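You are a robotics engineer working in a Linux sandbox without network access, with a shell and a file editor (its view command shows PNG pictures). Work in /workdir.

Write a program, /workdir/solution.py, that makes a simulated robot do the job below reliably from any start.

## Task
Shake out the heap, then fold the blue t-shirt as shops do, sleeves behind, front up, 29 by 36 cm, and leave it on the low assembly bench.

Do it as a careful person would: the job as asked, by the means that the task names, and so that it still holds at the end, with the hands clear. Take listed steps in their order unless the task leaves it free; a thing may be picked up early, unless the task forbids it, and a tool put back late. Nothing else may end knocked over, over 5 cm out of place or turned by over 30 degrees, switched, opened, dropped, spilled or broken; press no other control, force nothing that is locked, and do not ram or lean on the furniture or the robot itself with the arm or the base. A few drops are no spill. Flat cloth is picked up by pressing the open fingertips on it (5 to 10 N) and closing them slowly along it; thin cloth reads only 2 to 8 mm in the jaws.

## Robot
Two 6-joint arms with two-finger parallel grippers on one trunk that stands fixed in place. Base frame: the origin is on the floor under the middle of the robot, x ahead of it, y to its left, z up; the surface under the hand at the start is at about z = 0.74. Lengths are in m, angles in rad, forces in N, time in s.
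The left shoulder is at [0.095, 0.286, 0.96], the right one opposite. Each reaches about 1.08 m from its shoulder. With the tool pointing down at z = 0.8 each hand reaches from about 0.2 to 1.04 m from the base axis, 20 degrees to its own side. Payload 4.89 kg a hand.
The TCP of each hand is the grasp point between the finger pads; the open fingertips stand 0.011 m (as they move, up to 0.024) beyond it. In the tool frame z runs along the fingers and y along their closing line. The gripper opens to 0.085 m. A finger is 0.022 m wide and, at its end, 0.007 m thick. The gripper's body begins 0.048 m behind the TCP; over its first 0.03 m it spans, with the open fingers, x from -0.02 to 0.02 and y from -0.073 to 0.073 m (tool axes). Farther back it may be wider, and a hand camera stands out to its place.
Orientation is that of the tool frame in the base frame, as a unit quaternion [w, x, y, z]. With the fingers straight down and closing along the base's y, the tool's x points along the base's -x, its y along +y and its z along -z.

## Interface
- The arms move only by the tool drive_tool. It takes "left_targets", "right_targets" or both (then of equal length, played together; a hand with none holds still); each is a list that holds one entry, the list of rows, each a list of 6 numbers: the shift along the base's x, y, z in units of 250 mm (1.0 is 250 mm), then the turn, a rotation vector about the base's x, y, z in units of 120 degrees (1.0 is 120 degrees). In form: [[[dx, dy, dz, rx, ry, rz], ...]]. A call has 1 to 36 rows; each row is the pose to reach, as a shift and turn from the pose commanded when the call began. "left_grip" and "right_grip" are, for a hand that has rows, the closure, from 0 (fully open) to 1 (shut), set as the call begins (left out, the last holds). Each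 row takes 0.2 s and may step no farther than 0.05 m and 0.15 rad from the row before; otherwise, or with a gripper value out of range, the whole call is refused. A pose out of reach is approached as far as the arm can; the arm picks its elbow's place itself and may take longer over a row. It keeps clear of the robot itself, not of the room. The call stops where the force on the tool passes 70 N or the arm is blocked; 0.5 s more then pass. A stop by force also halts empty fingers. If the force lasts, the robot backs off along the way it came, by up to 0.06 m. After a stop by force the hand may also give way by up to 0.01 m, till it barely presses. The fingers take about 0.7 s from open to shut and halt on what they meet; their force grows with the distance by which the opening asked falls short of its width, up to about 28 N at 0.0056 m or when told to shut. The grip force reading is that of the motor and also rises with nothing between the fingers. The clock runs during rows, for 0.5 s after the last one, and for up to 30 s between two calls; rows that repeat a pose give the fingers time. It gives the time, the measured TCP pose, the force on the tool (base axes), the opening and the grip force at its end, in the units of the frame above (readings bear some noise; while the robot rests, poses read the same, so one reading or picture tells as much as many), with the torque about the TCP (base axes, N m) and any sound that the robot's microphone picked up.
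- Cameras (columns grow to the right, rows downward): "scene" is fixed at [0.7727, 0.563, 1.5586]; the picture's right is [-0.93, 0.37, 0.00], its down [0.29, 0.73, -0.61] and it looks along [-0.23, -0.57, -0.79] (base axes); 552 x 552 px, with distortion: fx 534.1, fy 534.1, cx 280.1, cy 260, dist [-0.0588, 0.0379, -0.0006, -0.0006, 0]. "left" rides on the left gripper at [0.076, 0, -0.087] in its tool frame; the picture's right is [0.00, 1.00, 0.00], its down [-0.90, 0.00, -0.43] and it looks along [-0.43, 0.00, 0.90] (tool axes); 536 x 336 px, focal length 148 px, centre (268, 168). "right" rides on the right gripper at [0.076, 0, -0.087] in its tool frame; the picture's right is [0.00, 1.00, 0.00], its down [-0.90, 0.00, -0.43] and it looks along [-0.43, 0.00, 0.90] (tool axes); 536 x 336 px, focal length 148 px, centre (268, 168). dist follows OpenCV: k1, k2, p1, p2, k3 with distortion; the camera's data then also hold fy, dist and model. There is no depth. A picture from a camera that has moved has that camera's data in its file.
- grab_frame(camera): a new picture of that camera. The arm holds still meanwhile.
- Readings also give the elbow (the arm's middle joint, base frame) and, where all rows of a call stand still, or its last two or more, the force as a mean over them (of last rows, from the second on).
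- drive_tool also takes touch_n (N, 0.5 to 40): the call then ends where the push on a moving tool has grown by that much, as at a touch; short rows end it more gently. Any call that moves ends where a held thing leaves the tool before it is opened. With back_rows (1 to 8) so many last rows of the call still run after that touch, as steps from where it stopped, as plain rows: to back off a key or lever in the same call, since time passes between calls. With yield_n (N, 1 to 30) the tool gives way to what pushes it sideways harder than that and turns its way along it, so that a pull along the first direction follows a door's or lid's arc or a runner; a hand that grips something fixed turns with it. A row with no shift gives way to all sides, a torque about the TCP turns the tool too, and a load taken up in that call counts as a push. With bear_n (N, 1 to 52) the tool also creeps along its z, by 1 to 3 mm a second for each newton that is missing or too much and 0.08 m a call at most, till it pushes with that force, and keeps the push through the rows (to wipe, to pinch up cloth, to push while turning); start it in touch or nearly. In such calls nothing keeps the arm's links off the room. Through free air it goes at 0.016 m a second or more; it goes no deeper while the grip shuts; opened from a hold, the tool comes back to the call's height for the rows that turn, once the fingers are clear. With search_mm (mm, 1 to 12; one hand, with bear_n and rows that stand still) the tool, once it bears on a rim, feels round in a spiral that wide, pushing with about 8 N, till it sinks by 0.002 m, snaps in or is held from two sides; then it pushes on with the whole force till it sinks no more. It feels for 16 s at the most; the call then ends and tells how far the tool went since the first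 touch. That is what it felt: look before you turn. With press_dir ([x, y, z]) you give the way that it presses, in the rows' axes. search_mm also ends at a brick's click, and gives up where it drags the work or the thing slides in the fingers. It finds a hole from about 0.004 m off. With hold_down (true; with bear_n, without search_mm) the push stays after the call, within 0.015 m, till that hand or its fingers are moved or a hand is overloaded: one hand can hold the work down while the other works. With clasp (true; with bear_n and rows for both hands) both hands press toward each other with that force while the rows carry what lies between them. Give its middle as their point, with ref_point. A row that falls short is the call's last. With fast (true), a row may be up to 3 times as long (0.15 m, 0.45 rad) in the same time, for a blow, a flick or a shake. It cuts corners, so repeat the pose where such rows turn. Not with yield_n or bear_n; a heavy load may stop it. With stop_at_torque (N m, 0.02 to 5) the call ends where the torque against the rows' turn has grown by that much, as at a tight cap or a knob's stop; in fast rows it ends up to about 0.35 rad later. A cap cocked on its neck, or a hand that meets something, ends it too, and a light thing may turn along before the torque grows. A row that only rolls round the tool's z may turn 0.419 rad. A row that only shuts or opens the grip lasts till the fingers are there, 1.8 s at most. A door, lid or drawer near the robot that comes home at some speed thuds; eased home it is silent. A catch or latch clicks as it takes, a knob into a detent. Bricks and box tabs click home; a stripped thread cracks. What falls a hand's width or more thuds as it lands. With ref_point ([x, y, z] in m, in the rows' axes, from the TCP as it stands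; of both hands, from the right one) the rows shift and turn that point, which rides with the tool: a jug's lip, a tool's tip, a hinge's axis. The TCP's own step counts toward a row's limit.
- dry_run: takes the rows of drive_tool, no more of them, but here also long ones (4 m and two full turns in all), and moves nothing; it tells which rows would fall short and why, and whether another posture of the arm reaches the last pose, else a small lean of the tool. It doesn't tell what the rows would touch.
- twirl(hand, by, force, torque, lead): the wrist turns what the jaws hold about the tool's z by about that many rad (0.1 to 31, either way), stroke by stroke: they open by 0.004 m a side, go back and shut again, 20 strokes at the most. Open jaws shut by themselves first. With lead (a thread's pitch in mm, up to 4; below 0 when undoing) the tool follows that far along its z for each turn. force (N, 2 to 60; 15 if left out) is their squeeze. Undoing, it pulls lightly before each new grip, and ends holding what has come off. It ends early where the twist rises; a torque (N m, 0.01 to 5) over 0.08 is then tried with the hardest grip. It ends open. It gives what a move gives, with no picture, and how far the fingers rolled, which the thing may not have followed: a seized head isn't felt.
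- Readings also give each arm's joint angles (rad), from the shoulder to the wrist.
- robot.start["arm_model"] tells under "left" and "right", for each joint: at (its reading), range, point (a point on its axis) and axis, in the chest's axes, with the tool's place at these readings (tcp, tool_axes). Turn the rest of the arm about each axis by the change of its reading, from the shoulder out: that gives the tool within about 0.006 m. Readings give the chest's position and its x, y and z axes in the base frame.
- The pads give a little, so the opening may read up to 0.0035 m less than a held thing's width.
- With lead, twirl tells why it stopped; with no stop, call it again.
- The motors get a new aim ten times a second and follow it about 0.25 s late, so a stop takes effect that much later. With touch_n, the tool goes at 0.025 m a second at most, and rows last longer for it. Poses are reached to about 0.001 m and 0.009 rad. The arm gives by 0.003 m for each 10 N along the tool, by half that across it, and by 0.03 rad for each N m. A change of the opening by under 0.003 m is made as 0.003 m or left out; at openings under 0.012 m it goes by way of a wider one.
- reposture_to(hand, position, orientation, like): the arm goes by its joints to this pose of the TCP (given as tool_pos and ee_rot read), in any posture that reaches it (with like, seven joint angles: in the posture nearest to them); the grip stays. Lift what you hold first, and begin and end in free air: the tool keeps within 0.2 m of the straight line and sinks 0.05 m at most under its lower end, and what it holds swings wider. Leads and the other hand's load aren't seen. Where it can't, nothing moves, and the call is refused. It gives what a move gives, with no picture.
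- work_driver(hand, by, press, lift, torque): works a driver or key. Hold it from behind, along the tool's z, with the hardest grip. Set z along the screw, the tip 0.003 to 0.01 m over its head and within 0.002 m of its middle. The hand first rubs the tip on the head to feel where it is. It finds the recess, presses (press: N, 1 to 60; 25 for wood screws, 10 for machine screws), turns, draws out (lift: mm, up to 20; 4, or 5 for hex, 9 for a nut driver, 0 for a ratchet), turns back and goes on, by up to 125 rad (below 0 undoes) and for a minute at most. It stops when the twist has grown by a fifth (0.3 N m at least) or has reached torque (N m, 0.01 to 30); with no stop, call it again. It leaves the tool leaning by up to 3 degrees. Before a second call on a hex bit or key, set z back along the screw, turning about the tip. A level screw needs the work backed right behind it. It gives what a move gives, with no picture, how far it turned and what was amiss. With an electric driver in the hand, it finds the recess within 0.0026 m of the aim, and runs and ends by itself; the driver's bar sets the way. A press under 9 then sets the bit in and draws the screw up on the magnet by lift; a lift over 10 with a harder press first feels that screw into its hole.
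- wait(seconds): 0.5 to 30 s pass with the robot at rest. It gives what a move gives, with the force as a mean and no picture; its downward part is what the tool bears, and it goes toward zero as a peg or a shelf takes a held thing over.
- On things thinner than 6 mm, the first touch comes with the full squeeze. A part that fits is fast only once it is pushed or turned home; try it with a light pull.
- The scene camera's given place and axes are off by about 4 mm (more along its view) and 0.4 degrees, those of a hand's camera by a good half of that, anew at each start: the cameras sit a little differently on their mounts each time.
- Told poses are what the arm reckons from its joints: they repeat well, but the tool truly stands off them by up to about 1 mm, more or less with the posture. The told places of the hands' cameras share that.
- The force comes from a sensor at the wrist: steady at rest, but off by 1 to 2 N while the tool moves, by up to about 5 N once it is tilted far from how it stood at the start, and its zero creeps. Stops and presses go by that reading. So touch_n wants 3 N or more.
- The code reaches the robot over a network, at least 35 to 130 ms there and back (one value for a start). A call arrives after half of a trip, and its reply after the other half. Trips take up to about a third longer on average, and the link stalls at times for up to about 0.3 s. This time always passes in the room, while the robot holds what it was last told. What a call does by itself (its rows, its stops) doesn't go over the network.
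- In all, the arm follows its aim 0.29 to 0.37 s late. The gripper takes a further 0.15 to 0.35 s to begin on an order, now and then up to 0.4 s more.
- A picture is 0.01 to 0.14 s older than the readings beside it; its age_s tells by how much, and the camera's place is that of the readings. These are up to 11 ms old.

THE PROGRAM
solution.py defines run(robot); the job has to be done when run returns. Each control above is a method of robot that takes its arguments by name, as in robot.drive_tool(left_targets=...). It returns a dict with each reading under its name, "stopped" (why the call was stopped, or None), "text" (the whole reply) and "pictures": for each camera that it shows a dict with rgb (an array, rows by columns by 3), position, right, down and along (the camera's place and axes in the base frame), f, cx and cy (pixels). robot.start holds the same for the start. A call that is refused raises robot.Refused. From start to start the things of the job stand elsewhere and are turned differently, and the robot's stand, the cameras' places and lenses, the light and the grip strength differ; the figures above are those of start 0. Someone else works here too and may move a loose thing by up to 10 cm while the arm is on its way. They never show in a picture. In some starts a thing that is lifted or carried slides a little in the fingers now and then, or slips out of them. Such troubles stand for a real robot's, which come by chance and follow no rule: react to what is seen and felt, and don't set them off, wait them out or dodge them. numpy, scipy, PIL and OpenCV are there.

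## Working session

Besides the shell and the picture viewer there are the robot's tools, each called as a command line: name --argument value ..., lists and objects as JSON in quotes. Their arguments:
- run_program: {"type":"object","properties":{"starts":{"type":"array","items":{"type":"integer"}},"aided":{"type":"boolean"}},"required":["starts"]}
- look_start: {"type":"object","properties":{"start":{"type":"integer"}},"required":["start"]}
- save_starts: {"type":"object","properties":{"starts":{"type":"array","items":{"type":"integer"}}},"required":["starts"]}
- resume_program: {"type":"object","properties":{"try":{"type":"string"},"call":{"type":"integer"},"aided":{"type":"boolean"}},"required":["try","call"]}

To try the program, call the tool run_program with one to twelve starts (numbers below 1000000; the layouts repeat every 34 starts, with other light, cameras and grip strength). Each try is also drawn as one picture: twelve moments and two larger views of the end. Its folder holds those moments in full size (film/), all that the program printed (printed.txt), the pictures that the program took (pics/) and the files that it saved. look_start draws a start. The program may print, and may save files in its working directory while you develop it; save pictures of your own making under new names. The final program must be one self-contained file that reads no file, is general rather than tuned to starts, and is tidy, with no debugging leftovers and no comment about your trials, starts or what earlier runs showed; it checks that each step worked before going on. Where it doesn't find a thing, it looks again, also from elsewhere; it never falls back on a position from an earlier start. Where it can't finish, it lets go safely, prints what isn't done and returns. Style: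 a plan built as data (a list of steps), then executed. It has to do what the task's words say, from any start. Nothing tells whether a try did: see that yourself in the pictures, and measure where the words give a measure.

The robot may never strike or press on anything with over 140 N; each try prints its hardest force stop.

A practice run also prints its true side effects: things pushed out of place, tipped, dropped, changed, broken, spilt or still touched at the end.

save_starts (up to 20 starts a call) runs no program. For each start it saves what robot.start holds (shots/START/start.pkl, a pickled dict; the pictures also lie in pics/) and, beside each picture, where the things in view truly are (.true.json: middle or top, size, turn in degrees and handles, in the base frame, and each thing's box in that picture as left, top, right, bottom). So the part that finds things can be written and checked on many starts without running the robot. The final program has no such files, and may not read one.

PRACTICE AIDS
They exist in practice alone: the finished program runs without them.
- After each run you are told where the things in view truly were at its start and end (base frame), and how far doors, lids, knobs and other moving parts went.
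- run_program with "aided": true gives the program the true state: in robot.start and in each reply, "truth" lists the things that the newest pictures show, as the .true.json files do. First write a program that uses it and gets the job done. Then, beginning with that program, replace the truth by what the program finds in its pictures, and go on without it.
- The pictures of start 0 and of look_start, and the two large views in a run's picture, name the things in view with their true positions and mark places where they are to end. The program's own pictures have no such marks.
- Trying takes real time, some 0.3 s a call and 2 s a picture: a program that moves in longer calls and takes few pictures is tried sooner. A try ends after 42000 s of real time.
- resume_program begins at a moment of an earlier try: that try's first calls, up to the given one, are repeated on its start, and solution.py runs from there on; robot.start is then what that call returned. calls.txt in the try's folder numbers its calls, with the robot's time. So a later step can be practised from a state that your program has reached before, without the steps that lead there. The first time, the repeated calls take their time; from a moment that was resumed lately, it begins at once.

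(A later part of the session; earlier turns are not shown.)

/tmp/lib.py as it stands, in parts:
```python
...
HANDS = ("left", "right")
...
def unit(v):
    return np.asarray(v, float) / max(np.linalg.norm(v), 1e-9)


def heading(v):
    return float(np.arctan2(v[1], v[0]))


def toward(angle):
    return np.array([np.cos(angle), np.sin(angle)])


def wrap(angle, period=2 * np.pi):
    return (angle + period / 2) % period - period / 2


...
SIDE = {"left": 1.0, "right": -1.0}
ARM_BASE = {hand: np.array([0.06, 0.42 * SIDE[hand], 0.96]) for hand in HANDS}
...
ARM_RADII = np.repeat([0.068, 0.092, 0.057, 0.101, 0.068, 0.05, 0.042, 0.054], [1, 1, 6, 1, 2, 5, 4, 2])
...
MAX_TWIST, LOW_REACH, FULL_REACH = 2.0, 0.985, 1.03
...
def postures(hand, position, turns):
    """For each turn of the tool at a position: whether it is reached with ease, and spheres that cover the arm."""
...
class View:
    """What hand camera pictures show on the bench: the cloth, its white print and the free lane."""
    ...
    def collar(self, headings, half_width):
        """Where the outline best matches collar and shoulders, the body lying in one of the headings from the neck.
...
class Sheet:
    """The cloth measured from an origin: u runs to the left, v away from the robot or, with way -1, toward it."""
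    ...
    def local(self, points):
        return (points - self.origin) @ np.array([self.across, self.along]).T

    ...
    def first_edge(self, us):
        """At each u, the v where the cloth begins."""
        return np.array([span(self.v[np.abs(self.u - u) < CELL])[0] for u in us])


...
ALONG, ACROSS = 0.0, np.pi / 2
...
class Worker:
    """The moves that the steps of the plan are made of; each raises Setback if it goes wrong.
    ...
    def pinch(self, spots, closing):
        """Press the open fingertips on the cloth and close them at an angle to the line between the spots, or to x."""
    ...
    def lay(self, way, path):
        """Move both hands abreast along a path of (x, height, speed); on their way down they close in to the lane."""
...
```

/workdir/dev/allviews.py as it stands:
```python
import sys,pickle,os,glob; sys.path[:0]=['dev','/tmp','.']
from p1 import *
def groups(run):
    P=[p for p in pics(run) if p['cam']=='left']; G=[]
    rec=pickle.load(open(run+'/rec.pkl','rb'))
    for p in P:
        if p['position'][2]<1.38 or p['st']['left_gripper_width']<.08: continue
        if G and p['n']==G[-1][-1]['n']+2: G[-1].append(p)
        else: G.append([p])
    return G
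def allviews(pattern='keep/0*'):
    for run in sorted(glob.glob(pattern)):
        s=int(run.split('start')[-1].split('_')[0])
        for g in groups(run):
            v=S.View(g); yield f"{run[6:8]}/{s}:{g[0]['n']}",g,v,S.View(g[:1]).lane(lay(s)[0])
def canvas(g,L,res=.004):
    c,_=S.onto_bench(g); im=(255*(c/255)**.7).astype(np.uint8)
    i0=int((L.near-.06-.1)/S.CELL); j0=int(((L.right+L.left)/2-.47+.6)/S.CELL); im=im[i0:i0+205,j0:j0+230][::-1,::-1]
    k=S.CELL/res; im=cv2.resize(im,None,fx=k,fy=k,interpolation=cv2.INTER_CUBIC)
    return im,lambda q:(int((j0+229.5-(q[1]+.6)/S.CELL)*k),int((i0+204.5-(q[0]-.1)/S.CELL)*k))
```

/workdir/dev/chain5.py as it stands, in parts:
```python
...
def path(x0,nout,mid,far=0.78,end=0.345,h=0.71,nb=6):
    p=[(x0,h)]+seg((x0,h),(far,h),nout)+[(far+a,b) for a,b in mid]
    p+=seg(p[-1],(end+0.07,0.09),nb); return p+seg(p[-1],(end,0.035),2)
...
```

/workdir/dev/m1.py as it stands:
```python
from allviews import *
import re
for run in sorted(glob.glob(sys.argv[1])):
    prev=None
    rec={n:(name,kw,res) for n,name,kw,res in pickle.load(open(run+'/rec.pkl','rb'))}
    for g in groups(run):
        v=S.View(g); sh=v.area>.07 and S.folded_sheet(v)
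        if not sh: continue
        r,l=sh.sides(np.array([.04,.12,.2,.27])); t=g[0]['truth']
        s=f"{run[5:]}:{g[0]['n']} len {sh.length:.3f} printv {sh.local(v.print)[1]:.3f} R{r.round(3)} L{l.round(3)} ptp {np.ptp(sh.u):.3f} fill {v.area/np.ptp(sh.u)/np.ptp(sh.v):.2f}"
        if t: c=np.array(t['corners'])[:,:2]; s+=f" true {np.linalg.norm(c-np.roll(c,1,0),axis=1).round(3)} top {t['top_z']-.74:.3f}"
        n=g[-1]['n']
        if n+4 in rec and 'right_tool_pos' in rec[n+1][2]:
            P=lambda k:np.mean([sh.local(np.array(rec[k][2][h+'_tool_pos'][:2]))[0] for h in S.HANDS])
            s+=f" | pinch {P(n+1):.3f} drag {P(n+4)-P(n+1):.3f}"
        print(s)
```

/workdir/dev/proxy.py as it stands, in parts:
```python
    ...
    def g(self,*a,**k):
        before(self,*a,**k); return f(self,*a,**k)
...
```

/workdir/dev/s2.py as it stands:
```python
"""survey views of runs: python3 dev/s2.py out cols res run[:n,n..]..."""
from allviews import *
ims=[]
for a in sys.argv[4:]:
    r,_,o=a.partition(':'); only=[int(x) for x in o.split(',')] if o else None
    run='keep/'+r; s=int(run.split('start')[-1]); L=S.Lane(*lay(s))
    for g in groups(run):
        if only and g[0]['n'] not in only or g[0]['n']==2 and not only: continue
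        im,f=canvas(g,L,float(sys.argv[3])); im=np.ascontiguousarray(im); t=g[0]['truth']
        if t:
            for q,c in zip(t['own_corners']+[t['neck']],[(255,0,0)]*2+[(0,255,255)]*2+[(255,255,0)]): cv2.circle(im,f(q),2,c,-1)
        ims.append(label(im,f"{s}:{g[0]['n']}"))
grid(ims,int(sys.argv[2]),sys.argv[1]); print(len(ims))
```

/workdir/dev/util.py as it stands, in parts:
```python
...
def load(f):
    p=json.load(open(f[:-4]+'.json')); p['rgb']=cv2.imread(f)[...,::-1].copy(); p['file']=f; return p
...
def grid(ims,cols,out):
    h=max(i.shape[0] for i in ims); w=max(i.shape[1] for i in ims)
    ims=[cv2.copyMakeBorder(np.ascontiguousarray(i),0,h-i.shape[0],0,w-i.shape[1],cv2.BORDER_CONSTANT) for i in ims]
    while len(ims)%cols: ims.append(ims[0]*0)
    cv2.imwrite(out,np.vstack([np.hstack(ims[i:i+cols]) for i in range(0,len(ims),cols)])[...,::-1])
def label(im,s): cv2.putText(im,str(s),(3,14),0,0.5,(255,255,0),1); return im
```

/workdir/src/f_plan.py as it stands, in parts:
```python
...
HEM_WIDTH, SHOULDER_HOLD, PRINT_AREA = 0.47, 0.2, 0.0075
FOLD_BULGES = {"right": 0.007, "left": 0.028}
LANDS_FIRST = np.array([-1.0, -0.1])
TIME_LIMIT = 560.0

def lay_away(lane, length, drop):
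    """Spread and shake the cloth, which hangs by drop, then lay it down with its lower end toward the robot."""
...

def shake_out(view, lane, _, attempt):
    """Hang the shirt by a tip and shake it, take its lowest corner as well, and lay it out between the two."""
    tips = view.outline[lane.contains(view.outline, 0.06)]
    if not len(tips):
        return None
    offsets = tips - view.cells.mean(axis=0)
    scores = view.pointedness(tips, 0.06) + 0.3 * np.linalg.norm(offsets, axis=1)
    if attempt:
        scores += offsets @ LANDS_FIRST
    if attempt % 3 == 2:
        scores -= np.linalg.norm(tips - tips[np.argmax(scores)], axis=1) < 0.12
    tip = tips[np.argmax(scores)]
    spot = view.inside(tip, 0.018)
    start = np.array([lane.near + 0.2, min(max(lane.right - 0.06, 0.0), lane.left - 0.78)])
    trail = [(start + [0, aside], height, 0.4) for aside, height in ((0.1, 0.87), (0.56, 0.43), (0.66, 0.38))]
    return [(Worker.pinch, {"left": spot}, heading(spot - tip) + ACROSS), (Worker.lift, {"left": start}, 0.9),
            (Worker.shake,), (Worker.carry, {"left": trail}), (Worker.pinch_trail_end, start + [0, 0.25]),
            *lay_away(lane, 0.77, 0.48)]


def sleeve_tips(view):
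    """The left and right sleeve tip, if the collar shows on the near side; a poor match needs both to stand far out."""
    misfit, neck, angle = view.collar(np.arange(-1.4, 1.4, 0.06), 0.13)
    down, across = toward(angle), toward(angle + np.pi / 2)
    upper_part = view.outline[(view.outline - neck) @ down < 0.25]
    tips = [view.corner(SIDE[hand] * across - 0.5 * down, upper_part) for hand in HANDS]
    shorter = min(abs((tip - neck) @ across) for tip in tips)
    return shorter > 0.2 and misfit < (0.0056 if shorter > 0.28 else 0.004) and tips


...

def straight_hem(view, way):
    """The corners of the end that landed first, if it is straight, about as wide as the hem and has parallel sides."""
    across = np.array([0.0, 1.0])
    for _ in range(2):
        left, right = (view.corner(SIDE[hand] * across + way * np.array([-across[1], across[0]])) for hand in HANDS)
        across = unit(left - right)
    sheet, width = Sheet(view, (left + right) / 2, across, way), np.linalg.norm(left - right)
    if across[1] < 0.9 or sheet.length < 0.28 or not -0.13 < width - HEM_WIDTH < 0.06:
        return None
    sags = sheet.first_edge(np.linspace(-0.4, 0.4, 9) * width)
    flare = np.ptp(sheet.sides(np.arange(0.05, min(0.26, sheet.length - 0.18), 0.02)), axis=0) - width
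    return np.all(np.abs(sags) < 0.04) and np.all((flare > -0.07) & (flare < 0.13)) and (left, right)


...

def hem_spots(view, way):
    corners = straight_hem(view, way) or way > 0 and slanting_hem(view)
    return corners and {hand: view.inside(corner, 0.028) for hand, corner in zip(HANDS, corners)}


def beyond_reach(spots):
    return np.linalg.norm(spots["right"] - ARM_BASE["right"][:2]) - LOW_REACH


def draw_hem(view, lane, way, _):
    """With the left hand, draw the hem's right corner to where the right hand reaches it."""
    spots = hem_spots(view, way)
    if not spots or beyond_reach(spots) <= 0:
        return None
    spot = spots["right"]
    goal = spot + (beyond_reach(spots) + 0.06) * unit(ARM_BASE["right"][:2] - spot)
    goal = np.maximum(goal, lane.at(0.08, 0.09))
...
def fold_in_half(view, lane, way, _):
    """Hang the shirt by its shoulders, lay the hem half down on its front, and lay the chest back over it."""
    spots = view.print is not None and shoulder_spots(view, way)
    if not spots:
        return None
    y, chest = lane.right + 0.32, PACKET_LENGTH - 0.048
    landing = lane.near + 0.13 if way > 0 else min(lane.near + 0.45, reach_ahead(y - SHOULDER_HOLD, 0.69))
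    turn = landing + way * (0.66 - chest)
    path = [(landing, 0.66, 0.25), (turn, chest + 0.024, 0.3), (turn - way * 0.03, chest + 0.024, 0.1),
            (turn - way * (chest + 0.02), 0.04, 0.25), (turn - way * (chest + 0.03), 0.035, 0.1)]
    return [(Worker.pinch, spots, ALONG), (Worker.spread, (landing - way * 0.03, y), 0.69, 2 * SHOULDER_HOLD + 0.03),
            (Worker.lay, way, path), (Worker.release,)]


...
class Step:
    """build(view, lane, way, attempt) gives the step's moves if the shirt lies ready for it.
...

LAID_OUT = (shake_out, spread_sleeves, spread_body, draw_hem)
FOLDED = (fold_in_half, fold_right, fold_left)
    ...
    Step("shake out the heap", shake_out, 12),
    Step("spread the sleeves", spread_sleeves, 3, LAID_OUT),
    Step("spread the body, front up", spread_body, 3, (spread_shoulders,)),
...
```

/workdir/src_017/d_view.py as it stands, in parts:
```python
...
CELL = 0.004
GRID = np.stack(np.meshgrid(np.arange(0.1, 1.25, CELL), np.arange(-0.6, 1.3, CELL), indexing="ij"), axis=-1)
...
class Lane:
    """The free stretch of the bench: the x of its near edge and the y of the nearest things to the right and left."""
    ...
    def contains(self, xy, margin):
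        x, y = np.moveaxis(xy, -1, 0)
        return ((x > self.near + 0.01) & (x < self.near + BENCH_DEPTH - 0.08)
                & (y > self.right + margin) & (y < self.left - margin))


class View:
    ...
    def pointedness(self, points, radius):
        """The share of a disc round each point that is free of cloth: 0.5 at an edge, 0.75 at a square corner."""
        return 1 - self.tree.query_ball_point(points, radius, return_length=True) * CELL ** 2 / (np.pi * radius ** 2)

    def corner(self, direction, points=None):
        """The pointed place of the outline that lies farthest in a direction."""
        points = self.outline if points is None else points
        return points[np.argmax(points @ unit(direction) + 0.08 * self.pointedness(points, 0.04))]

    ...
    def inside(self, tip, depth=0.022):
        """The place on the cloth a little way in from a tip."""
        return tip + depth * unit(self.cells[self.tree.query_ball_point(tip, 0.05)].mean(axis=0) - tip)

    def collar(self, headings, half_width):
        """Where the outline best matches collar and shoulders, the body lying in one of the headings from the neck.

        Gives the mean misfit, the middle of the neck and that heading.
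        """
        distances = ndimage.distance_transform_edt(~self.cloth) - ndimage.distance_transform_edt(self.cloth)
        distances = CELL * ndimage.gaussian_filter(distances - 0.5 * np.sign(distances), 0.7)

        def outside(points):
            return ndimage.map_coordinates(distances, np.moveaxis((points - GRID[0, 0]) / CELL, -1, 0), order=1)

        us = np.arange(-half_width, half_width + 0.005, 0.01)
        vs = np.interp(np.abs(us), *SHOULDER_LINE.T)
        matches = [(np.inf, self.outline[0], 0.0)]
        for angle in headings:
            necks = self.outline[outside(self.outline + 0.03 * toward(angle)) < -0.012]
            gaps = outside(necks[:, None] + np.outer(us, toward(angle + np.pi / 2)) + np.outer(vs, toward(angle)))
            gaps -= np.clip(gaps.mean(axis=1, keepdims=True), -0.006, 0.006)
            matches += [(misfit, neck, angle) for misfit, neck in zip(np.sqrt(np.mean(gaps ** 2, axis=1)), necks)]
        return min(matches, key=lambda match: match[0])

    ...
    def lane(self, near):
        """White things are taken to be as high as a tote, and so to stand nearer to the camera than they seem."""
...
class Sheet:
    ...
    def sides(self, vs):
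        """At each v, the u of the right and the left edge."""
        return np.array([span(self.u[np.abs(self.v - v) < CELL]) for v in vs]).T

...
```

```bash
cd /workdir; python3 dev/m1.py 'keep/017*' | cut -c1-200 | grep -v "start92\|start98"; cat > dev/c8.py <<'EOF'
from allviews import *
import re
for run in sorted(glob.glob(sys.argv[1])):
    L=open(run+'/log.txt').read().split('\n'); G={g[0]['n']:g for g in groups(run)}; prev=''; last=None
    for l in L:
        m=re.match(r'(\d+) pic left survey',l)
        if m and int(m[1]) in G: last=int(m[1])
        if 'STEP' in l:
            if 'shoulders' in prev:
                way=int(l.split('way ')[1]) if 'way' in l else -1; v=S.View(G[last])
                mis,neck,ang=v.collar(S.heading([way,0])+np.arange(-.5,.5,.03),.13); sh=S.Sheet(v,neck,S.toward(ang+way*np.pi/2),way)
                print(run[5:],last,way,f'mis {mis*1000:.1f} ang {S.wrap(ang,np.pi):+.2f} vs',sh.first_edge([.2,.17,-.17,-.2]).round(3),f'u {np.mean(sh.u):+.3f}',None if v.print is None else sh.local(v.print).round(3),l.split('STEP')[1][:18])
            prev=l
EOF
python3 dev/c8.py 'keep/017*'
```

```text
017_start100:65 len 0.358 printv 0.132 R[-0.244 -0.275 -0.277 -0.24 ] L[0.246 0.272 0.261 0.235] ptp 0.548 fill 0.86 | pinch -0.138 drag -0.100
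017_start100:73 len 0.362 printv 0.133 R[-0.167 -0.166 -0.161 -0.148] L[0.239 0.272 0.266 0.239] ptp 0.446 fill 0.87 | pinch 0.099 drag 0.033
017_start100:81 len 0.355 printv 0.132 R[-0.195 -0.192 -0.186 -0.18 ] L[0.104 0.106 0.104 0.098] ptp 0.301 fill 0.92 | pinch -0.138 drag -0.015
017_start100:89 len 0.360 printv 0.133 R[-0.156 -0.16  -0.164 -0.164] L[0.111 0.115 0.111 0.103] ptp 0.279 fill 0.91
017_start70:60 len 0.381 printv 0.156 R[-0.23  -0.272 -0.262 -0.235] L[0.258 0.26  0.27  0.252] ptp 0.554 fill 0.82 | pinch -0.138 drag -0.104
017_start70:68 len 0.374 printv 0.153 R[-0.145 -0.148 -0.143 -0.133] L[0.257 0.282 0.272 0.265] ptp 0.439 fill 0.86 | pinch 0.117 drag 0.033
017_start70:76 len 0.378 printv 0.156 R[-0.165 -0.175 -0.165 -0.159] L[0.118 0.124 0.122 0.12 ] ptp 0.300 fill 0.90
017_start73:119 len 0.366 printv 0.133 R[-0.25  -0.274 -0.273 -0.252] L[0.236 0.284 0.265 0.238] ptp 0.560 fill 0.83 | pinch -0.138 drag -0.092
017_start73:127 len 0.366 printv 0.133 R[-0.143 -0.142 -0.142 -0.138] L[0.236 0.293 0.277 0.249] ptp 0.438 fill 0.85 | pinch 0.120 drag 0.033
017_start73:135 len 0.367 printv 0.131 R[-0.15  -0.156 -0.154 -0.152] L[0.124 0.134 0.132 0.122] ptp 0.289 fill 0.92
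017_start75:63 len 0.367 printv 0.142 R[-0.248 -0.255 -0.271 -0.242] L[0.238 0.267 0.252 0.224] ptp 0.540 fill 0.84 | pinch -0.138 drag -0.091
017_start75:71 len 0.373 printv 0.140 R[-0.147 -0.147 -0.148 -0.137] L[0.236 0.279 0.263 0.242] ptp 0.428 fill 0.86 | pinch 0.115 drag 0.034
017_start75:79 len 0.368 printv 0.143 R[-0.145 -0.158 -0.158 -0.146] L[0.117 0.12  0.116 0.108] ptp 0.277 fill 0.93
017_start76:116 len 0.357 printv 0.134 R[-0.25  -0.264 -0.251 -0.246] L[0.229 0.251 0.248 0.225] ptp 0.519 fill 0.86 | pinch -0.138 drag -0.112
017_start76:124 len 0.369 printv 0.138 R[-0.143 -0.152 -0.156 -0.153] L[0.231 0.259 0.258 0.237] ptp 0.414 fill 0.88 | pinch 0.112 drag 0.033
017_start76:132 len 0.360 printv 0.136 R[-0.158 -0.167 -0.172 -0.182] L[0.108 0.115 0.114 0.113] ptp 0.297 fill 0.92
017_start79:108 len 0.357 printv 0.128 R[-0.249 -0.25  -0.238 -0.227] L[0.241 0.276 0.26  0.243] ptp 0.528 fill 0.87 | pinch -0.138 drag -0.085
017_start79:116 len 0.358 printv 0.128 R[-0.138 -0.152 -0.161 -0.158] L[0.245 0.283 0.262 0.245] ptp 0.443 fill 0.87 | pinch 0.109 drag 0.033
017_start79:124 len 0.353 printv 0.130 R[-0.153 -0.17  -0.176 -0.18 ] L[0.102 0.105 0.107 0.107] ptp 0.290 fill 0.91
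017_start88:23 len 0.389 printv 0.121 R[-0.353 -0.306 -0.239 -0.251] L[0.221 0.216 0.171 0.115] ptp 0.648 fill 0.54 | pinch 0.015 drag -0.161
017_start88:61 len 0.370 printv 0.148 R[-0.247 -0.293 -0.276 -0.246] L[0.208 0.241 0.255 0.225] ptp 0.548 fill 0.83 | pinch -0.138 drag -0.089
017_start88:69 len 0.370 printv 0.144 R[-0.171 -0.156 -0.149 -0.142] L[0.215 0.25  0.281 0.232] ptp 0.463 fill 0.80 | pinch -0.138 drag -0.015
017_start88:77 len 0.371 printv 0.145 R[-0.148 -0.143 -0.142 -0.141] L[0.218 0.263 0.292 0.237] ptp 0.454 fill 0.81 | pinch 0.114 drag 0.033
017_start88:85 len 0.372 printv 0.142 R[-0.183 -0.17  -0.165 -0.16 ] L[0.107 0.108 0.109 0.11 ] ptp 0.315 fill 0.84 | pinch -0.138 drag -0.015
017_start88:93 len 0.372 printv 0.142 R[-0.165 -0.159 -0.161 -0.154] L[0.117 0.123 0.126 0.12 ] ptp 0.295 fill 0.91
017_start94:61 len 0.374 printv 0.143 R[-0.226 -0.28  -0.266 -0.244] L[0.232 0.27  0.26  0.238] ptp 0.553 fill 0.83 | pinch -0.139 drag -0.093
017_start94:69 len 0.378 printv 0.145 R[-0.14  -0.147 -0.146 -0.141] L[0.226 0.279 0.276 0.257] ptp 0.429 fill 0.86 | pinch 0.117 drag 0.034
017_start94:77 len 0.373 printv 0.144 R[-0.168 -0.18  -0.18  -0.172] L[0.114 0.118 0.118 0.114] ptp 0.296 fill 0.94
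017_start95:61 len 0.357 printv 0.127 R[-0.242 -0.286 -0.278 -0.25 ] L[0.244 0.26  0.252 0.252] ptp 0.548 fill 0.85 | pinch -0.138 drag -0.100
017_start95:69 len 0.359 printv 0.126 R[-0.139 -0.146 -0.15  -0.146] L[0.244 0.26  0.256 0.257] ptp 0.414 fill 0.89 | pinch 0.116 drag 0.032
017_start95:77 len 0.349 printv 0.123 R[-0.152 -0.159 -0.163 -0.158] L[0.106 0.115 0.119 0.124] ptp 0.293 fill 0.91
017_start99:116 len 0.358 printv 0.130 R[-0.252 -0.303 -0.274 -0.253] L[0.246 0.271 0.248 0.237] ptp 0.572 fill 0.83 | pinch -0.138 drag -0.106
017_start99:124 len 0.355 printv 0.129 R[-0.138 -0.14  -0.142 -0.144] L[0.244 0.282 0.256 0.238] ptp 0.428 fill 0.87 | pinch 0.121 drag 0.034
017_start99:132 len 0.353 printv 0.125 R[-0.146 -0.144 -0.138 -0.136] L[0.116 0.126 0.132 0.122] ptp 0.278 fill 0.91
017_start100 51 1 mis 1.8 ang -0.02 vs [0.043 0.028 0.026 0.039] u -0.002 [-0.005  0.225]  fold the hem half
017_start70 48 -1 mis 2.1 ang +0.01 vs [0.037 0.013 0.029 0.045] u +0.010 [0.01  0.213]  fold the hem half
017_start73 81 -1 mis 4.4 ang -0.47 vs [0.09  0.066 0.066 0.105] u +0.012 None  spread the body, 
017_start73 107 1 mis 1.7 ang -0.02 vs [0.043 0.028 0.026 0.039] u -0.004 [-0.002  0.226]  fold the hem half
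017_start75 51 1 mis 1.8 ang +0.04 vs [0.043 0.026 0.032 0.043] u -0.010 [-0.003  0.223]  fold the hem half
017_start76 44 -1 mis 5.3 ang -0.14 vs [  nan 0.192 0.007 0.011] u -0.132 None  spread the body, 
017_start76 104 1 mis 2.7 ang +0.10 vs [0.047 0.032 0.03  0.059] u +0.032 [0.007 0.214]  fold the hem half
017_start79 44 -1 mis 4.9 ang +0.40 vs [  nan 0.175 0.022 0.038] u -0.062 [0.001 0.171]  spread the body, 
017_start79 70 -1 mis 4.6 ang -0.23 vs [0.074 0.042 0.041 0.055] u -0.015 [-0.035  0.213]  spread the body, 
017_start79 96 -1 mis 3.6 ang -0.08 vs [0.047 0.033 0.034 0.047] u -0.007 [-0.017  0.221]  fold the hem half
017_start88 49 1 mis 1.9 ang -0.02 vs [0.051 0.032 0.03  0.043] u -0.007 [-0.     0.223]  fold the hem half
017_start92 48 -1 mis 5.6 ang -0.26 vs [0.035 0.027 0.19    nan] u +0.052 None  spread the body, 
017_start92 74 1 mis 5.7 ang -0.05 vs [0.061 0.034 0.011 0.021] u -0.007 None  spread the body, 
017_start92 129 -1 mis 4.8 ang +0.37 vs [0.141 0.117 0.179   nan] u +0.033 [0.19  0.138]  shake out the hea
017_start92 171 -1 mis 8.1 ang +0.34 vs [0.074 0.05  0.126   nan] u +0.037 None  shake out the hea
017_start94 49 1 mis 1.9 ang -0.02 vs [0.047 0.032 0.026 0.043] u -0.009 [-0.004  0.228]  fold the hem half
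017_start95 49 -1 mis 1.5 ang +0.01 vs [0.041 0.029 0.025 0.037] u +0.012 [0.01  0.222]  fold the hem half
017_start98 57 -1 mis 6.5 ang -0.23 vs [-0.134 -0.076    nan    nan] u +0.166 None  shake out the hea
017_start98 99 -1 mis 7.1 ang -0.17 vs [0.268 0.068 0.096 0.143] u -0.007 [-0.122  0.121]  shake out the hea
017_start98 141 -1 mis 6.4 ang +0.10 vs [0.192 0.099 0.136 0.268] u +0.013 [-0.102  0.151]  shake out the hea
017_start98 183 -1 mis 5.9 ang +0.34 vs [0.065 0.045   nan   nan] u +0.042 None  shake out the hea
017_start99 48 -1 mis 7.5 ang -0.41 vs [0.055 0.042 0.191 0.201] u +0.043 [0.093 0.247]  spread the body, 
017_start99 76 -1 mis 4.6 ang -0.47 vs [0.054 0.039 0.062 0.105] u +0.015 [0.026 0.215]  spread the body, 
017_start99 104 -1 mis 2.7 ang -0.02 vs [0.039 0.022 0.032 0.043] u -0.002 [0.002 0.221]  fold the hem half
```

```bash
cd /workdir; python3 dev/s2.py v/a.png 6 0.004 017_start88:36,49,61,69,77,85 017_start100:38,51,65,73,81,89 017_start94:23,36,49,61,69,77 017_start75:23,38,51,63,71,79 017_start76:116,124,132 017_start70:60,68,76
```

```text
30
```

View /workdir/v/a.png

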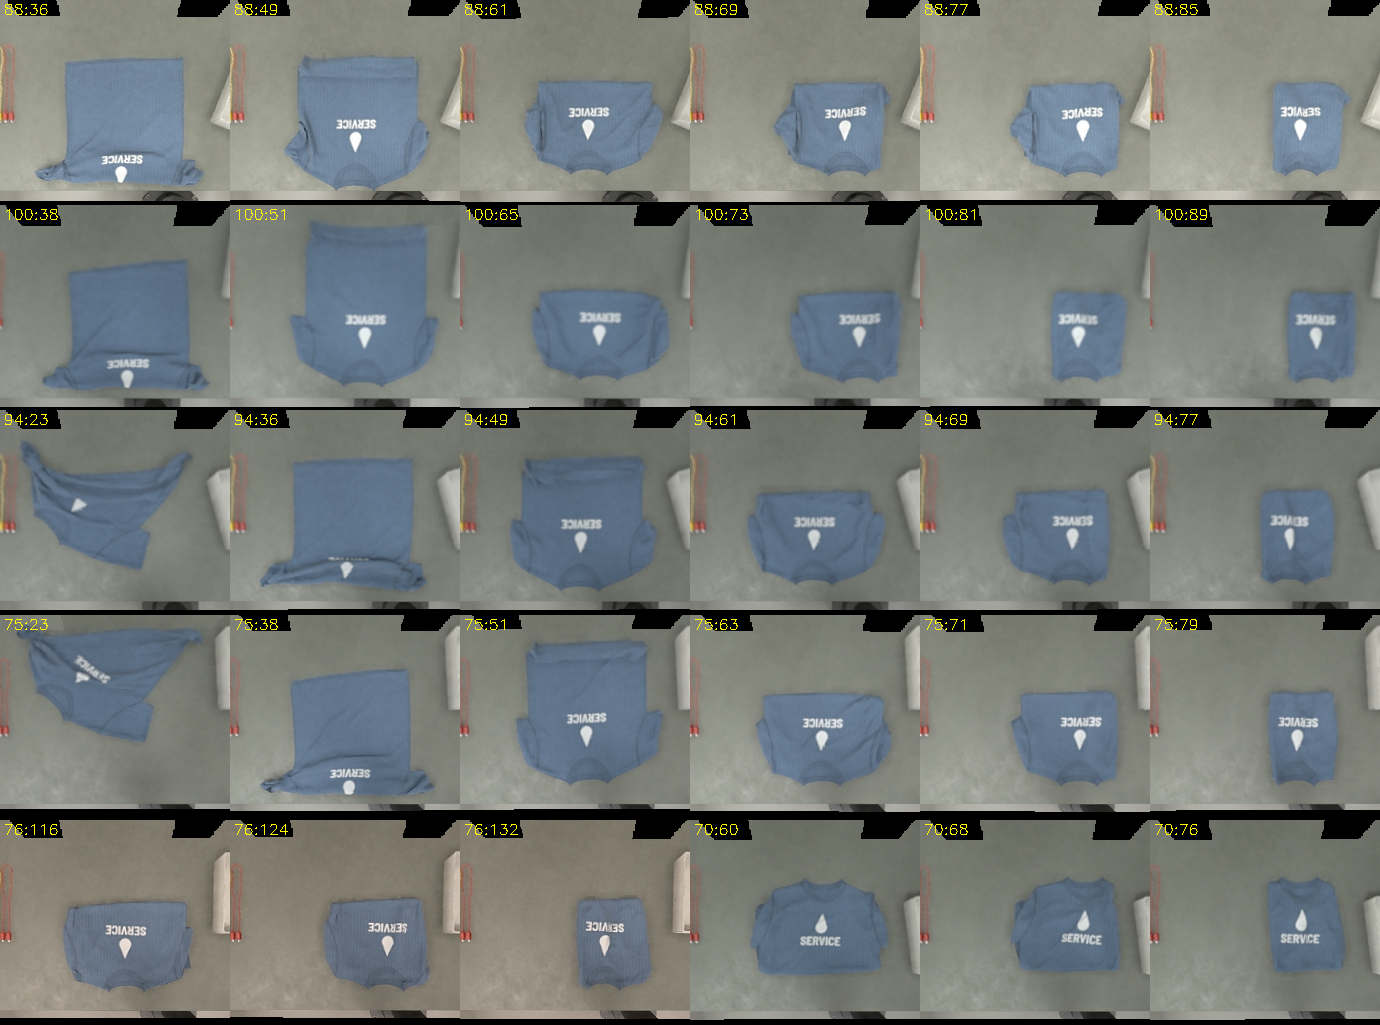

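```bash
cd /workdir; python3 - <<'EOF'
import pickle,sys,numpy as np
sys.path[:0]=['/tmp']; import lib as S
from scipy.spatial.transform import Rotation as R
rec={n:(a,k,r) for n,a,k,r in pickle.load(open('keep/017_start98/rec.pkl','rb'))}
for n in (58,59,60):
    r=rec[n][2]; print(n,r['text'][:900],'\n')
r=rec[59][2]; T=R.from_quat(np.roll(r['left_ee_rot'],-1)); print(T.as_matrix().round(2))
print(S.postures('left',np.array(r['left_tool_pos']),R.concatenate([T]))[1][0].round(3))
# all left pinches: distance from base, final force
import glob
out=[]
for f in glob.glob('keep/01[267]*/rec.pkl'):
    for n,a,k,r in pickle.load(open(f,'rb')):
        if k.get('bear_n') and 'left_targets' in k and 'left_grip' not in k:
            p=np.array(r['left_tool_pos']); T=R.from_quat(np.roll(r['left_ee_rot'],-1))
            out.append((round(float(np.hypot(p[0]-.06,p[1]-.42)),3),f[5:-8],n,p.round(3).tolist(),round(float(np.arccos(-T.as_matrix()[2,2].clip(-1,1))),2),r['left_force']))
for o in sorted(out)[:14]: print(o)
EOF
```

```text
58 time_s: 135.3
left_tool_pos: [0.322, 0.2829, 0.7688]
left_ee_rot: [-0.07, 0.748, 0.656, 0.074]
left_force: [1.2, 0.6, 2.3]
left_torque: [-0.14, 0.19, 0.07]
left_gripper_width: 0.0499
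left_gripper_force: 0.1
left_joint angles: [0.19, 0.154, 0.0, 2.669, 2.8, 1.773, -1.508]
left_elbow: [0.123, 0.4011, 1.3799]
right_tool_pos: [0.4196, -0.34, 1.0996]
right_ee_rot: [0.003, -0.275, 0.961, -0.001]
right_force: [-0.3, -0.2, -0.4]
right_torque: [0.04, -0.07, -0.02]
right_gripper_width: 0.0851
right_gripper_force: 0.1
right_joint angles: [-0.154, -0.361, 0.0, 1.976, 1.621, 1.571, -0.71]
right_elbow: [-0.0871, -0.3901, 1.358]
left joints allow a turn about the tool's z of: [1.396, -4.538]
chest position: [0.0002, -0.0002, 0.9599]
chest axes: [[1.0, -0.0001, 0.0], [0.0001, 1.0, 0.0], [0.0, 0.0, 1.0]] 

59 time_s: 137.0
left_tool_pos: [0.3221, 0.2828, 0.7661]
left_ee_rot: [-0.07, 0.747, 0.657, 0.073]
left_force: [1.3, -0.3, 2.0]
left_mean force: [1.05, 0.07, 2.16]
left_torque: [-0.01, 0.19, 0.05]
left_gripper_width: 0.0499
left_gripper_force: 0.1
left_joint angles: [0.19, 0.166, 0.0, 2.67, 2.817, 1.773, -1.508]
left_elbow: [0.128, 0.4, 1.3789]
right_tool_pos: [0.4196, -0.3396, 1.0996]
right_ee_rot: [0.003, -0.275, 0.961, -0.001]
right_force: [-0.2, -0.1, -0.4]
right_mean force: [-0.21, -0.14, -0.34]
right_torque: [0.03, -0.06, -0.02]
right_gripper_width: 0.0851
right_gripper_force: 0.0
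right_joint angles: [-0.154, -0.361, 0.0, 1.974, 1.62, 1.571, -0.71]
right_elbow: [-0.0871, -0.3901, 1.358]
left joints allow a turn about the tool's z of: [1.396, -4.538]
chest position: [0.0002, -0.0002, 0.9599]
chest axes: [[1.0, 0.0, 0.0], [0.0, 1.0, 0.0], [0.0, 0.0, 1.0]] 

60 time_s: 140.1
left_tool_pos: [0.3221, 0.2826, 0.7658]
left_ee_rot: [-0.068, 0.748, 0.656, 0.075]
left_force: [2.2, 0.9, 2.5]
left_torque: [-0.16, 0.27, 0.06]
left_gripper_width: 0.0038
left_gripper_force: 25.1
left_joint angles: [0.19, 0.169, 0.0, 2.674, 2.827, 1.773, -1.51]
left_elbow: [0.1292, 0.4001, 1.3791]
right_tool_pos: [0.4195, -0.3397, 1.0996]
right_ee_rot: [0.003, -0.275, 0.961, -0.001]
right_force: [-0.2, -0.1, 0.0]
right_torque: [0.0, -0.04, -0.02]
right_gripper_width: 0.0851
right_gripper_force: 0.2
right_joint angles: [-0.154, -0.361, 0.0, 1.974, 1.62, 1.571, -0.71]
right_elbow: [-0.0871, -0.3901, 1.358]
left joints allow a turn about the tool's z of: [1.396, -4.538]
chest position: [0.0002, -0.0003, 0.9599]
chest axes: [[1.0, 0.0, 0.0], [0.0, 1.0, 0.0001], [0.0, -0.0001, 1.0]]
stops so far: 1, the hardest at 70 N
stopped in row 1 (left hand): the force on the tool passed i 

[[ 0.13  0.99  0.02]
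 [ 0.97 -0.13  0.2 ]
 [ 0.2  -0.01 -0.98]]
[[0.052 0.381 0.96 ]
 [0.031 0.269 0.96 ]
 [0.045 0.287 1.023]
 [0.055 0.285 1.086]
 [0.065 0.283 1.149]
 [0.076 0.281 1.212]
 [0.086 0.279 1.274]
 [0.096 0.277 1.337]
 [0.099 0.256 1.379]
 [0.115 0.335 1.379]
 [0.128 0.407 1.379]
 [0.158 0.401 1.286]
 [0.187 0.396 1.192]
 [0.216 0.39  1.099]
 [0.245 0.384 1.006]
 [0.233 0.319 1.006]
 [0.2   0.257 1.006]
 [0.318 0.229 1.028]
 [0.318 0.24  0.974]
 [0.319 0.25  0.925]
 [0.32  0.26  0.876]
 [0.321 0.27  0.827]]
(0.235, '017_start79', 59, [0.292, 0.458, 0.766], 0.4, [-1.5, -1.1, 6.7])
(0.25, '017_start98', 185, [0.265, 0.276, 0.767], 0.4, [0.8, -1.4, 3.6])
(0.253, '017_start99', 65, [0.311, 0.388, 0.765], 0.3, [-0.4, -0.4, 6.7])
(0.276, '017_start92', 131, [0.28, 0.588, 0.764], 0.2, [-1.6, -0.3, 7.3])
(0.285, '016_start48', 63, [0.305, 0.565, 0.763], 0.2, [-0.2, 1.2, 3.1])
(0.294, '017_start98', 143, [0.315, 0.274, 0.765], 0.21, [1.2, 0.1, 5.0])
(0.296, '017_start98', 59, [0.322, 0.283, 0.766], 0.2, [1.3, -0.3, 2.0])
(0.305, '017_start76', 59, [0.259, 0.651, 0.765], 0.1, [0.9, -0.7, 2.5])
(0.309, '016_start60', 167, [0.356, 0.511, 0.763], 0.1, [-0.1, 0.3, 2.8])
(0.315, '017_start79', 85, [0.355, 0.532, 0.763], 0.1, [-1.1, -0.8, 5.2])
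(0.315, '017_start99', 93, [0.367, 0.492, 0.763], 0.01, [0.3, -0.1, 2.7])
(0.323, '017_start92', 173, [0.293, 0.197, 0.763], 0.01, [-0.2, -0.1, 2.5])
(0.326, '017_start70', 4, [0.383, 0.377, 0.763], 0.0, [-0.1, -0.3, 1.1])
(0.331, '017_start73', 4, [0.388, 0.376, 0.763], 0.01, [0.0, -0.7, 2.4])
```

```bash
cd /workdir; cat > dev/self1.py <<'EOF'
import pickle,sys,numpy as np,glob
sys.path[:0]=['/tmp']; import lib as S
from scipy.spatial.transform import Rotation as R
rec={n:(a,k,r) for n,a,k,r in pickle.load(open('keep/017_start98/rec.pkl','rb'))}
print(rec[60][2]['stopped'])
out=[]
for f in glob.glob('keep/01[1267]*/rec.pkl'):
    for n,a,k,r in pickle.load(open(f,'rb')):
        for h in S.HANDS:
          if h+'_targets' in k:
            p=np.array(r[h+'_tool_pos']); T=R.from_quat(np.roll(r[h+'_ee_rot'],-1))
            sp=S.postures(h,p,R.concatenate([T]))[1][0]
            d=np.linalg.norm(sp[14:,None]-sp[:6],axis=-1)-S.ARM_RADII[14:,None]-S.ARM_RADII[:6]
            i,j=np.unravel_index(d.argmin(),d.shape)
            out.append((round(float(d.min()),3),f[5:-8],n,h,int(i+14),int(j),p.round(3).tolist(),r[h+'_force'],bool(k.get('bear_n')),(r['stopped'] or '')[:20],'short' in r['text']))
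for o in sorted(out)[:30]: print(o)
EOF
python3 dev/self1.py
```

```text
stopped in row 1 (left hand): the force on the tool passed its limit at 70 N (the readings are from after the stop); the commanded pose is now the measured one
(0.037, '011_start25', 114, 'left', 16, 1, [0.276, 0.623, 0.776], [0.0, -0.5, 0.1], False, '', False)
(0.038, '016_start48', 63, 'left', 16, 1, [0.305, 0.565, 0.763], [-0.2, 1.2, 3.1], True, '', False)
(0.039, '011_start25', 104, 'left', 16, 1, [0.276, 0.624, 0.776], [0.0, -1.5, -0.4], False, '', False)
(0.039, '016_start36', 99, 'left', 16, 1, [0.319, 0.56, 0.79], [-0.6, -1.4, -0.3], False, '', False)
(0.039, '016_start36', 100, 'left', 16, 1, [0.32, 0.559, 0.79], [-0.8, -0.1, 0.5], False, '', False)
(0.039, '016_start43', 47, 'left', 16, 1, [0.362, 0.471, 0.79], [0.3, -3.8, 0.2], False, '', False)
(0.039, '016_start48', 62, 'left', 16, 1, [0.305, 0.565, 0.768], [0.1, 1.0, 0.8], False, '', False)
(0.039, '017_start100', 34, 'left', 16, 1, [0.346, 0.532, 0.79], [-0.4, -0.1, -0.4], False, '', False)
(0.039, '017_start99', 93, 'left', 16, 1, [0.367, 0.492, 0.763], [0.3, -0.1, 2.7], True, '', False)
(0.039, '017_start99', 94, 'left', 16, 1, [0.367, 0.491, 0.766], [-0.6, -0.6, 10.1], True, '', False)
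(0.04, '011_start25', 62, 'left', 16, 1, [0.281, 0.628, 0.764], [-1.1, -0.9, 1.9], True, '', False)
(0.04, '011_start25', 115, 'left', 16, 1, [0.276, 0.623, 0.776], [-0.2, -0.7, -0.2], False, '', False)
(0.04, '016_start43', 134, 'left', 16, 1, [0.364, 0.465, 0.791], [1.0, -2.2, 0.0], False, '', False)
(0.04, '016_start43', 135, 'left', 16, 1, [0.364, 0.465, 0.791], [0.4, -0.5, 0.3], False, '', False)
(0.04, '016_start48', 64, 'left', 16, 1, [0.306, 0.564, 0.766], [-0.7, 0.5, 8.7], True, '', False)
(0.04, '017_start70', 44, 'left', 16, 1, [0.309, 0.543, 0.79], [-0.4, -3.0, 0.7], False, '', False)
(0.04, '017_start73', 77, 'left', 16, 1, [0.31, 0.539, 0.79], [-0.2, -2.1, -0.1], False, '', False)
(0.04, '017_start95', 45, 'left', 16, 1, [0.309, 0.628, 0.791], [-0.1, -2.8, 0.4], False, '', False)
(0.04, '017_start98', 60, 'left', 16, 1, [0.322, 0.283, 0.766], [2.2, 0.9, 2.5], True, 'stopped in row 1 (le', False)
(0.04, '017_start98', 82, 'left', 16, 1, [0.343, 0.46, 0.772], [2.2, 0.1, 0.8], False, '', False)
(0.04, '017_start98', 83, 'left', 16, 1, [0.343, 0.46, 0.772], [1.7, -0.5, 0.7], False, '', False)
(0.04, '017_start99', 92, 'left', 16, 1, [0.367, 0.492, 0.769], [-0.2, -1.3, 0.5], False, '', False)
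(0.041, '011_start12', 58, 'left', 16, 1, [0.272, 0.608, 0.776], [0.3, -1.3, 1.2], False, '', False)
(0.041, '011_start12', 59, 'left', 16, 1, [0.272, 0.609, 0.776], [-0.3, 0.2, 0.0], False, '', False)
(0.041, '011_start25', 79, 'left', 16, 1, [0.276, 0.624, 0.775], [0.4, -1.6, 1.4], False, '', False)
(0.041, '011_start25', 80, 'left', 16, 1, [0.276, 0.624, 0.775], [-0.4, -0.7, -0.2], False, '', False)
(0.041, '011_start25', 105, 'left', 16, 1, [0.276, 0.624, 0.776], [-0.8, -1.0, -0.5], False, '', False)
(0.041, '016_start34', 34, 'left', 16, 1, [0.315, 0.466, 0.792], [-0.3, -2.1, 0.7], False, '', False)
(0.041, '016_start36', 127, 'left', 16, 1, [0.32, 0.563, 0.79], [-0.3, -3.9, -0.5], False, '', False)
(0.041, '016_start42', 45, 'left', 16, 1, [0.315, 0.592, 0.791], [-0.6, -3.5, -0.2], False, '', False)
```

```bash
cd /workdir; python3 - <<'EOF'
def sub(path, old, new, count=1):
    s=open(path).read(); assert old in s, (path, old); open(path,'w').write(s.replace(old,new,count))
def cut(path,a,b,new):
    s=open(path).read(); i=s.index(a); j=s.index(b); open(path,'w').write(s[:i]+new+s[j:])
V='src/d_view.py'; F='src/f_plan.py'
sub(V,'''    def collar(self''','''    def depths(self):
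        """For each cell of GRID, how far it lies inside the cloth; below zero outside."""
        steps = ndimage.distance_transform_edt(self.cloth) - ndimage.distance_transform_edt(~self.cloth)
        return CELL * ndimage.gaussian_filter(steps - 0.5 * np.sign(steps), 0.7)

    def lobes(self):
        """The places with room for a pinch, and how far each stands out from the broad part of the cloth."""
        depths = self.depths()
        places, broad = (GRID[depths > min(depth, 0.8 * depths.max())] for depth in (0.017, 0.035))
        return places, cKDTree(broad).query(places)[0]

    def collar(self''')
sub(V,'''        distances = ndimage.distance_transform_edt(~self.cloth) - ndimage.distance_transform_edt(self.cloth)
        distances = CELL * ndimage.gaussian_filter(distances - 0.5 * np.sign(distances), 0.7)
''','''        distances = -self.depths()
''')
cut(F,'def shake_out','def sleeve_tips','''def shake_by(tip, view, lane):
    """Hang the shirt by a tip and shake it, take its lowest corner as well, and lay it out between the two."""
    spot = view.inside(tip, 0.018)
    start = np.array([lane.near + 0.2, min(max(lane.right - 0.06, 0.0), lane.left - 0.78)])
    trail = [(start + [0, aside], height, 0.4) for aside, height in ((0.1, 0.87), (0.56, 0.43), (0.66, 0.38))]
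    return [(Worker.pinch, {"left": spot}, heading(spot - tip) + ACROSS), (Worker.lift, {"left": start}, 0.9),
            (Worker.shake,), (Worker.carry, {"left": trail}), (Worker.pinch_trail_end, start + [0, 0.25]),
            *lay_away(lane, 0.77, 0.48)]


def handy(points, lane):
    """Which of the points the left hand can pinch."""
    return lane.contains(points, 0.055) & (np.linalg.norm(points - ARM_BASE["left"][:2], axis=1) < LOW_REACH)


def shake_out(view, lane, _, attempt):
    """Shake the shirt by its longest narrow lobe, which is likely a sleeve; now and then by the next best."""
    places, lengths = view.lobes()
    tips = view.outline[handy(view.outline, lane)]
    if not len(tips):
        return None
    scores = lengths - np.maximum(NEAREST_HOLD - places[:, 0], 0) - ~handy(places, lane)
    if attempt % 3 == 2:
        scores -= 0.5 * (np.linalg.norm(places - places[np.argmax(scores)], axis=1) < 0.12)
    tips = tips[np.argsort(np.linalg.norm(tips - places[np.argmax(scores)], axis=1))[:16]]
    return shake_by(tips[np.argmax(view.pointedness(tips, 0.06))], view, lane)


def shake_by_other_end(view, lane, *_):
    """If the shirt hung by its hem, its lowest end, now on the right, has a sleeve: shake it by that."""
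    tips = view.outline[handy(view.outline, lane)]
    return len(tips) and shake_by(view.corner([-0.7, -1], tips), view, lane)


''')
cut(F,'def straight_hem','def beyond_reach','''def hem_spots(view, way):
    """A place at each hem corner, if the end that landed first is straight, hem-wide and has parallel sides."""
    across = np.array([0.0, 1.0])
    for _ in range(2):
        left, right = (view.corner(SIDE[hand] * across + way * np.array([-across[1], across[0]])) for hand in HANDS)
        across = unit(left - right)
    sheet, width = Sheet(view, (left + right) / 2, across, way), np.linalg.norm(left - right)
    if across[1] < 0.9 or sheet.length < 0.28 or not -0.13 < width - HEM_WIDTH < 0.06:
        return None
    sags = sheet.first_edge(np.linspace(-0.4, 0.4, 9) * width)
    flare = np.ptp(sheet.sides(np.arange(0.05, min(0.26, sheet.length - 0.18), 0.02)), axis=0) - width
    found = np.all(np.abs(sags) < 0.04) and np.all((flare > -0.07) & (flare < 0.13))
    return found and {"left": view.inside(left, 0.028), "right": view.inside(right, 0.028)}


''')
sub(F,'LANDS_FIRST = np.array([-1.0, -0.1])\n','NEAREST_HOLD = 0.35\n')
sub(F,'PACKET_LENGTH - 0.048','PACKET_LENGTH - 0.052')
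sub(F,'{"right": 0.007, "left": 0.028}','{"right": 0.02, "left": 0.027}')
sub(F,'LAID_OUT = (shake_out, spread_sleeves','LAID_OUT = (shake_out, shake_by_other_end, spread_sleeves')
sub(F,'''    Step("spread the sleeves"''','''    Step("shake it out by its other end", shake_by_other_end, 1, (shake_out,)),
    Step("spread the sleeves"''')
EOF
sh build.sh; cat > dev/h4.py <<'EOF'
from allviews import *
H=pickle.load(open('/tmp/heaps.pkl','rb'))
for n,g,oc,L in H:
    v=S.View(g); m=S.shake_out(v,S.Lane(*L),1,0); sp=m[0][1]['left']
    print(n[4:],(sp-oc[2,:2]).round(3),round(float(np.degrees(S.wrap(m[0][2],np.pi)))),end=' | ')
print()
ims=[]
for a in sys.argv[1:]:
    r,_,o=a.partition(':'); run='keep/'+r; s=int(run.split('start')[-1]); L=S.Lane(*lay(s))
    for g in groups(run):
        if str(g[0]['n']) not in o.split(','): continue
        v=S.View(g); im,f=canvas(g,L); im=np.ascontiguousarray(im); t=g[0]['truth']
        if t:
            for q,c in zip(t['own_corners']+[t['neck']],[(255,0,0)]*2+[(0,255,255)]*2+[(255,255,0)]): cv2.circle(im,f(q),2,c,-1)
        cv2.circle(im,f(S.shake_out(v,L,1,1)[0][1]['left']),6,(0,255,0),1); cv2.circle(im,f(S.shake_by_other_end(v,L)[0][1]['left']),4,(255,0,255),1)
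        ims.append(label(im,f"{s}:{g[0]['n']}"))
grid(ims,6,'v/a.png')
EOF
python3 dev/h4.py 016_start34:23 016_start36:23,56 016_start44:23,72,87 016_start48:38,61,157 016_start51:77,98 016_start60:98 016_start63:157 017_start70:23 017_start76:23,57 017_start79:23,44 017_start92:23,87,108,129,150,205 017_start98:36,78,99,120 017_start99:23 017_start73:56
```

```text
start12 [0.007 0.011] -72 | start17 [ 0.018 -0.007] -37 | start2 [ 0.022 -0.001] -30 | start25 [-0.021  0.01 ] -34 | start3 [-0.026 -0.002] -36 | start7 [0.011 0.009] -76 | start1 [0.009 0.014] -73 | start12 [0.007 0.011] -72 | start16 [0.015 0.014] -74 | start29 [-0.015  0.007] -41 | start3 [-0.026 -0.002] -36 | start30 [-0.023  0.009] -41 | start34 [ 0.023 -0.006] -34 | start36 [ 0.024 -0.007] -38 | start37 [-0.014  0.002] -54 | start42 [-0.022  0.007] -37 | start43 [0.016 0.009] -62 | start44 [ 0.02  -0.003] -40 | start48 [-0.019  0.003] -40 | start51 [ 0.021 -0.006] -34 | start54 [0.015 0.008] -67 | start55 [ 0.024 -0.009] -29 | start60 [0.005 0.009] -76 | start63 [-0.011 -0.   ] -60 | start100 [0.002 0.008] -79 | start70 [ 0.019 -0.006] -34 | start73 [ 0.02  -0.007] -37 | start75 [0.018 0.009] -64 | start76 [-0.024  0.005] -30 | start79 [ 0.023 -0.01 ] -42 | start88 [0.011 0.009] -76 | start92 [ 0.028 -0.007] -37 | start94 [0.01  0.012] -79 | start95 [-0.023  0.001] -41 | start98 [-0.025  0.004] -33 | start99 [ 0.022 -0.009] -30 | 
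```

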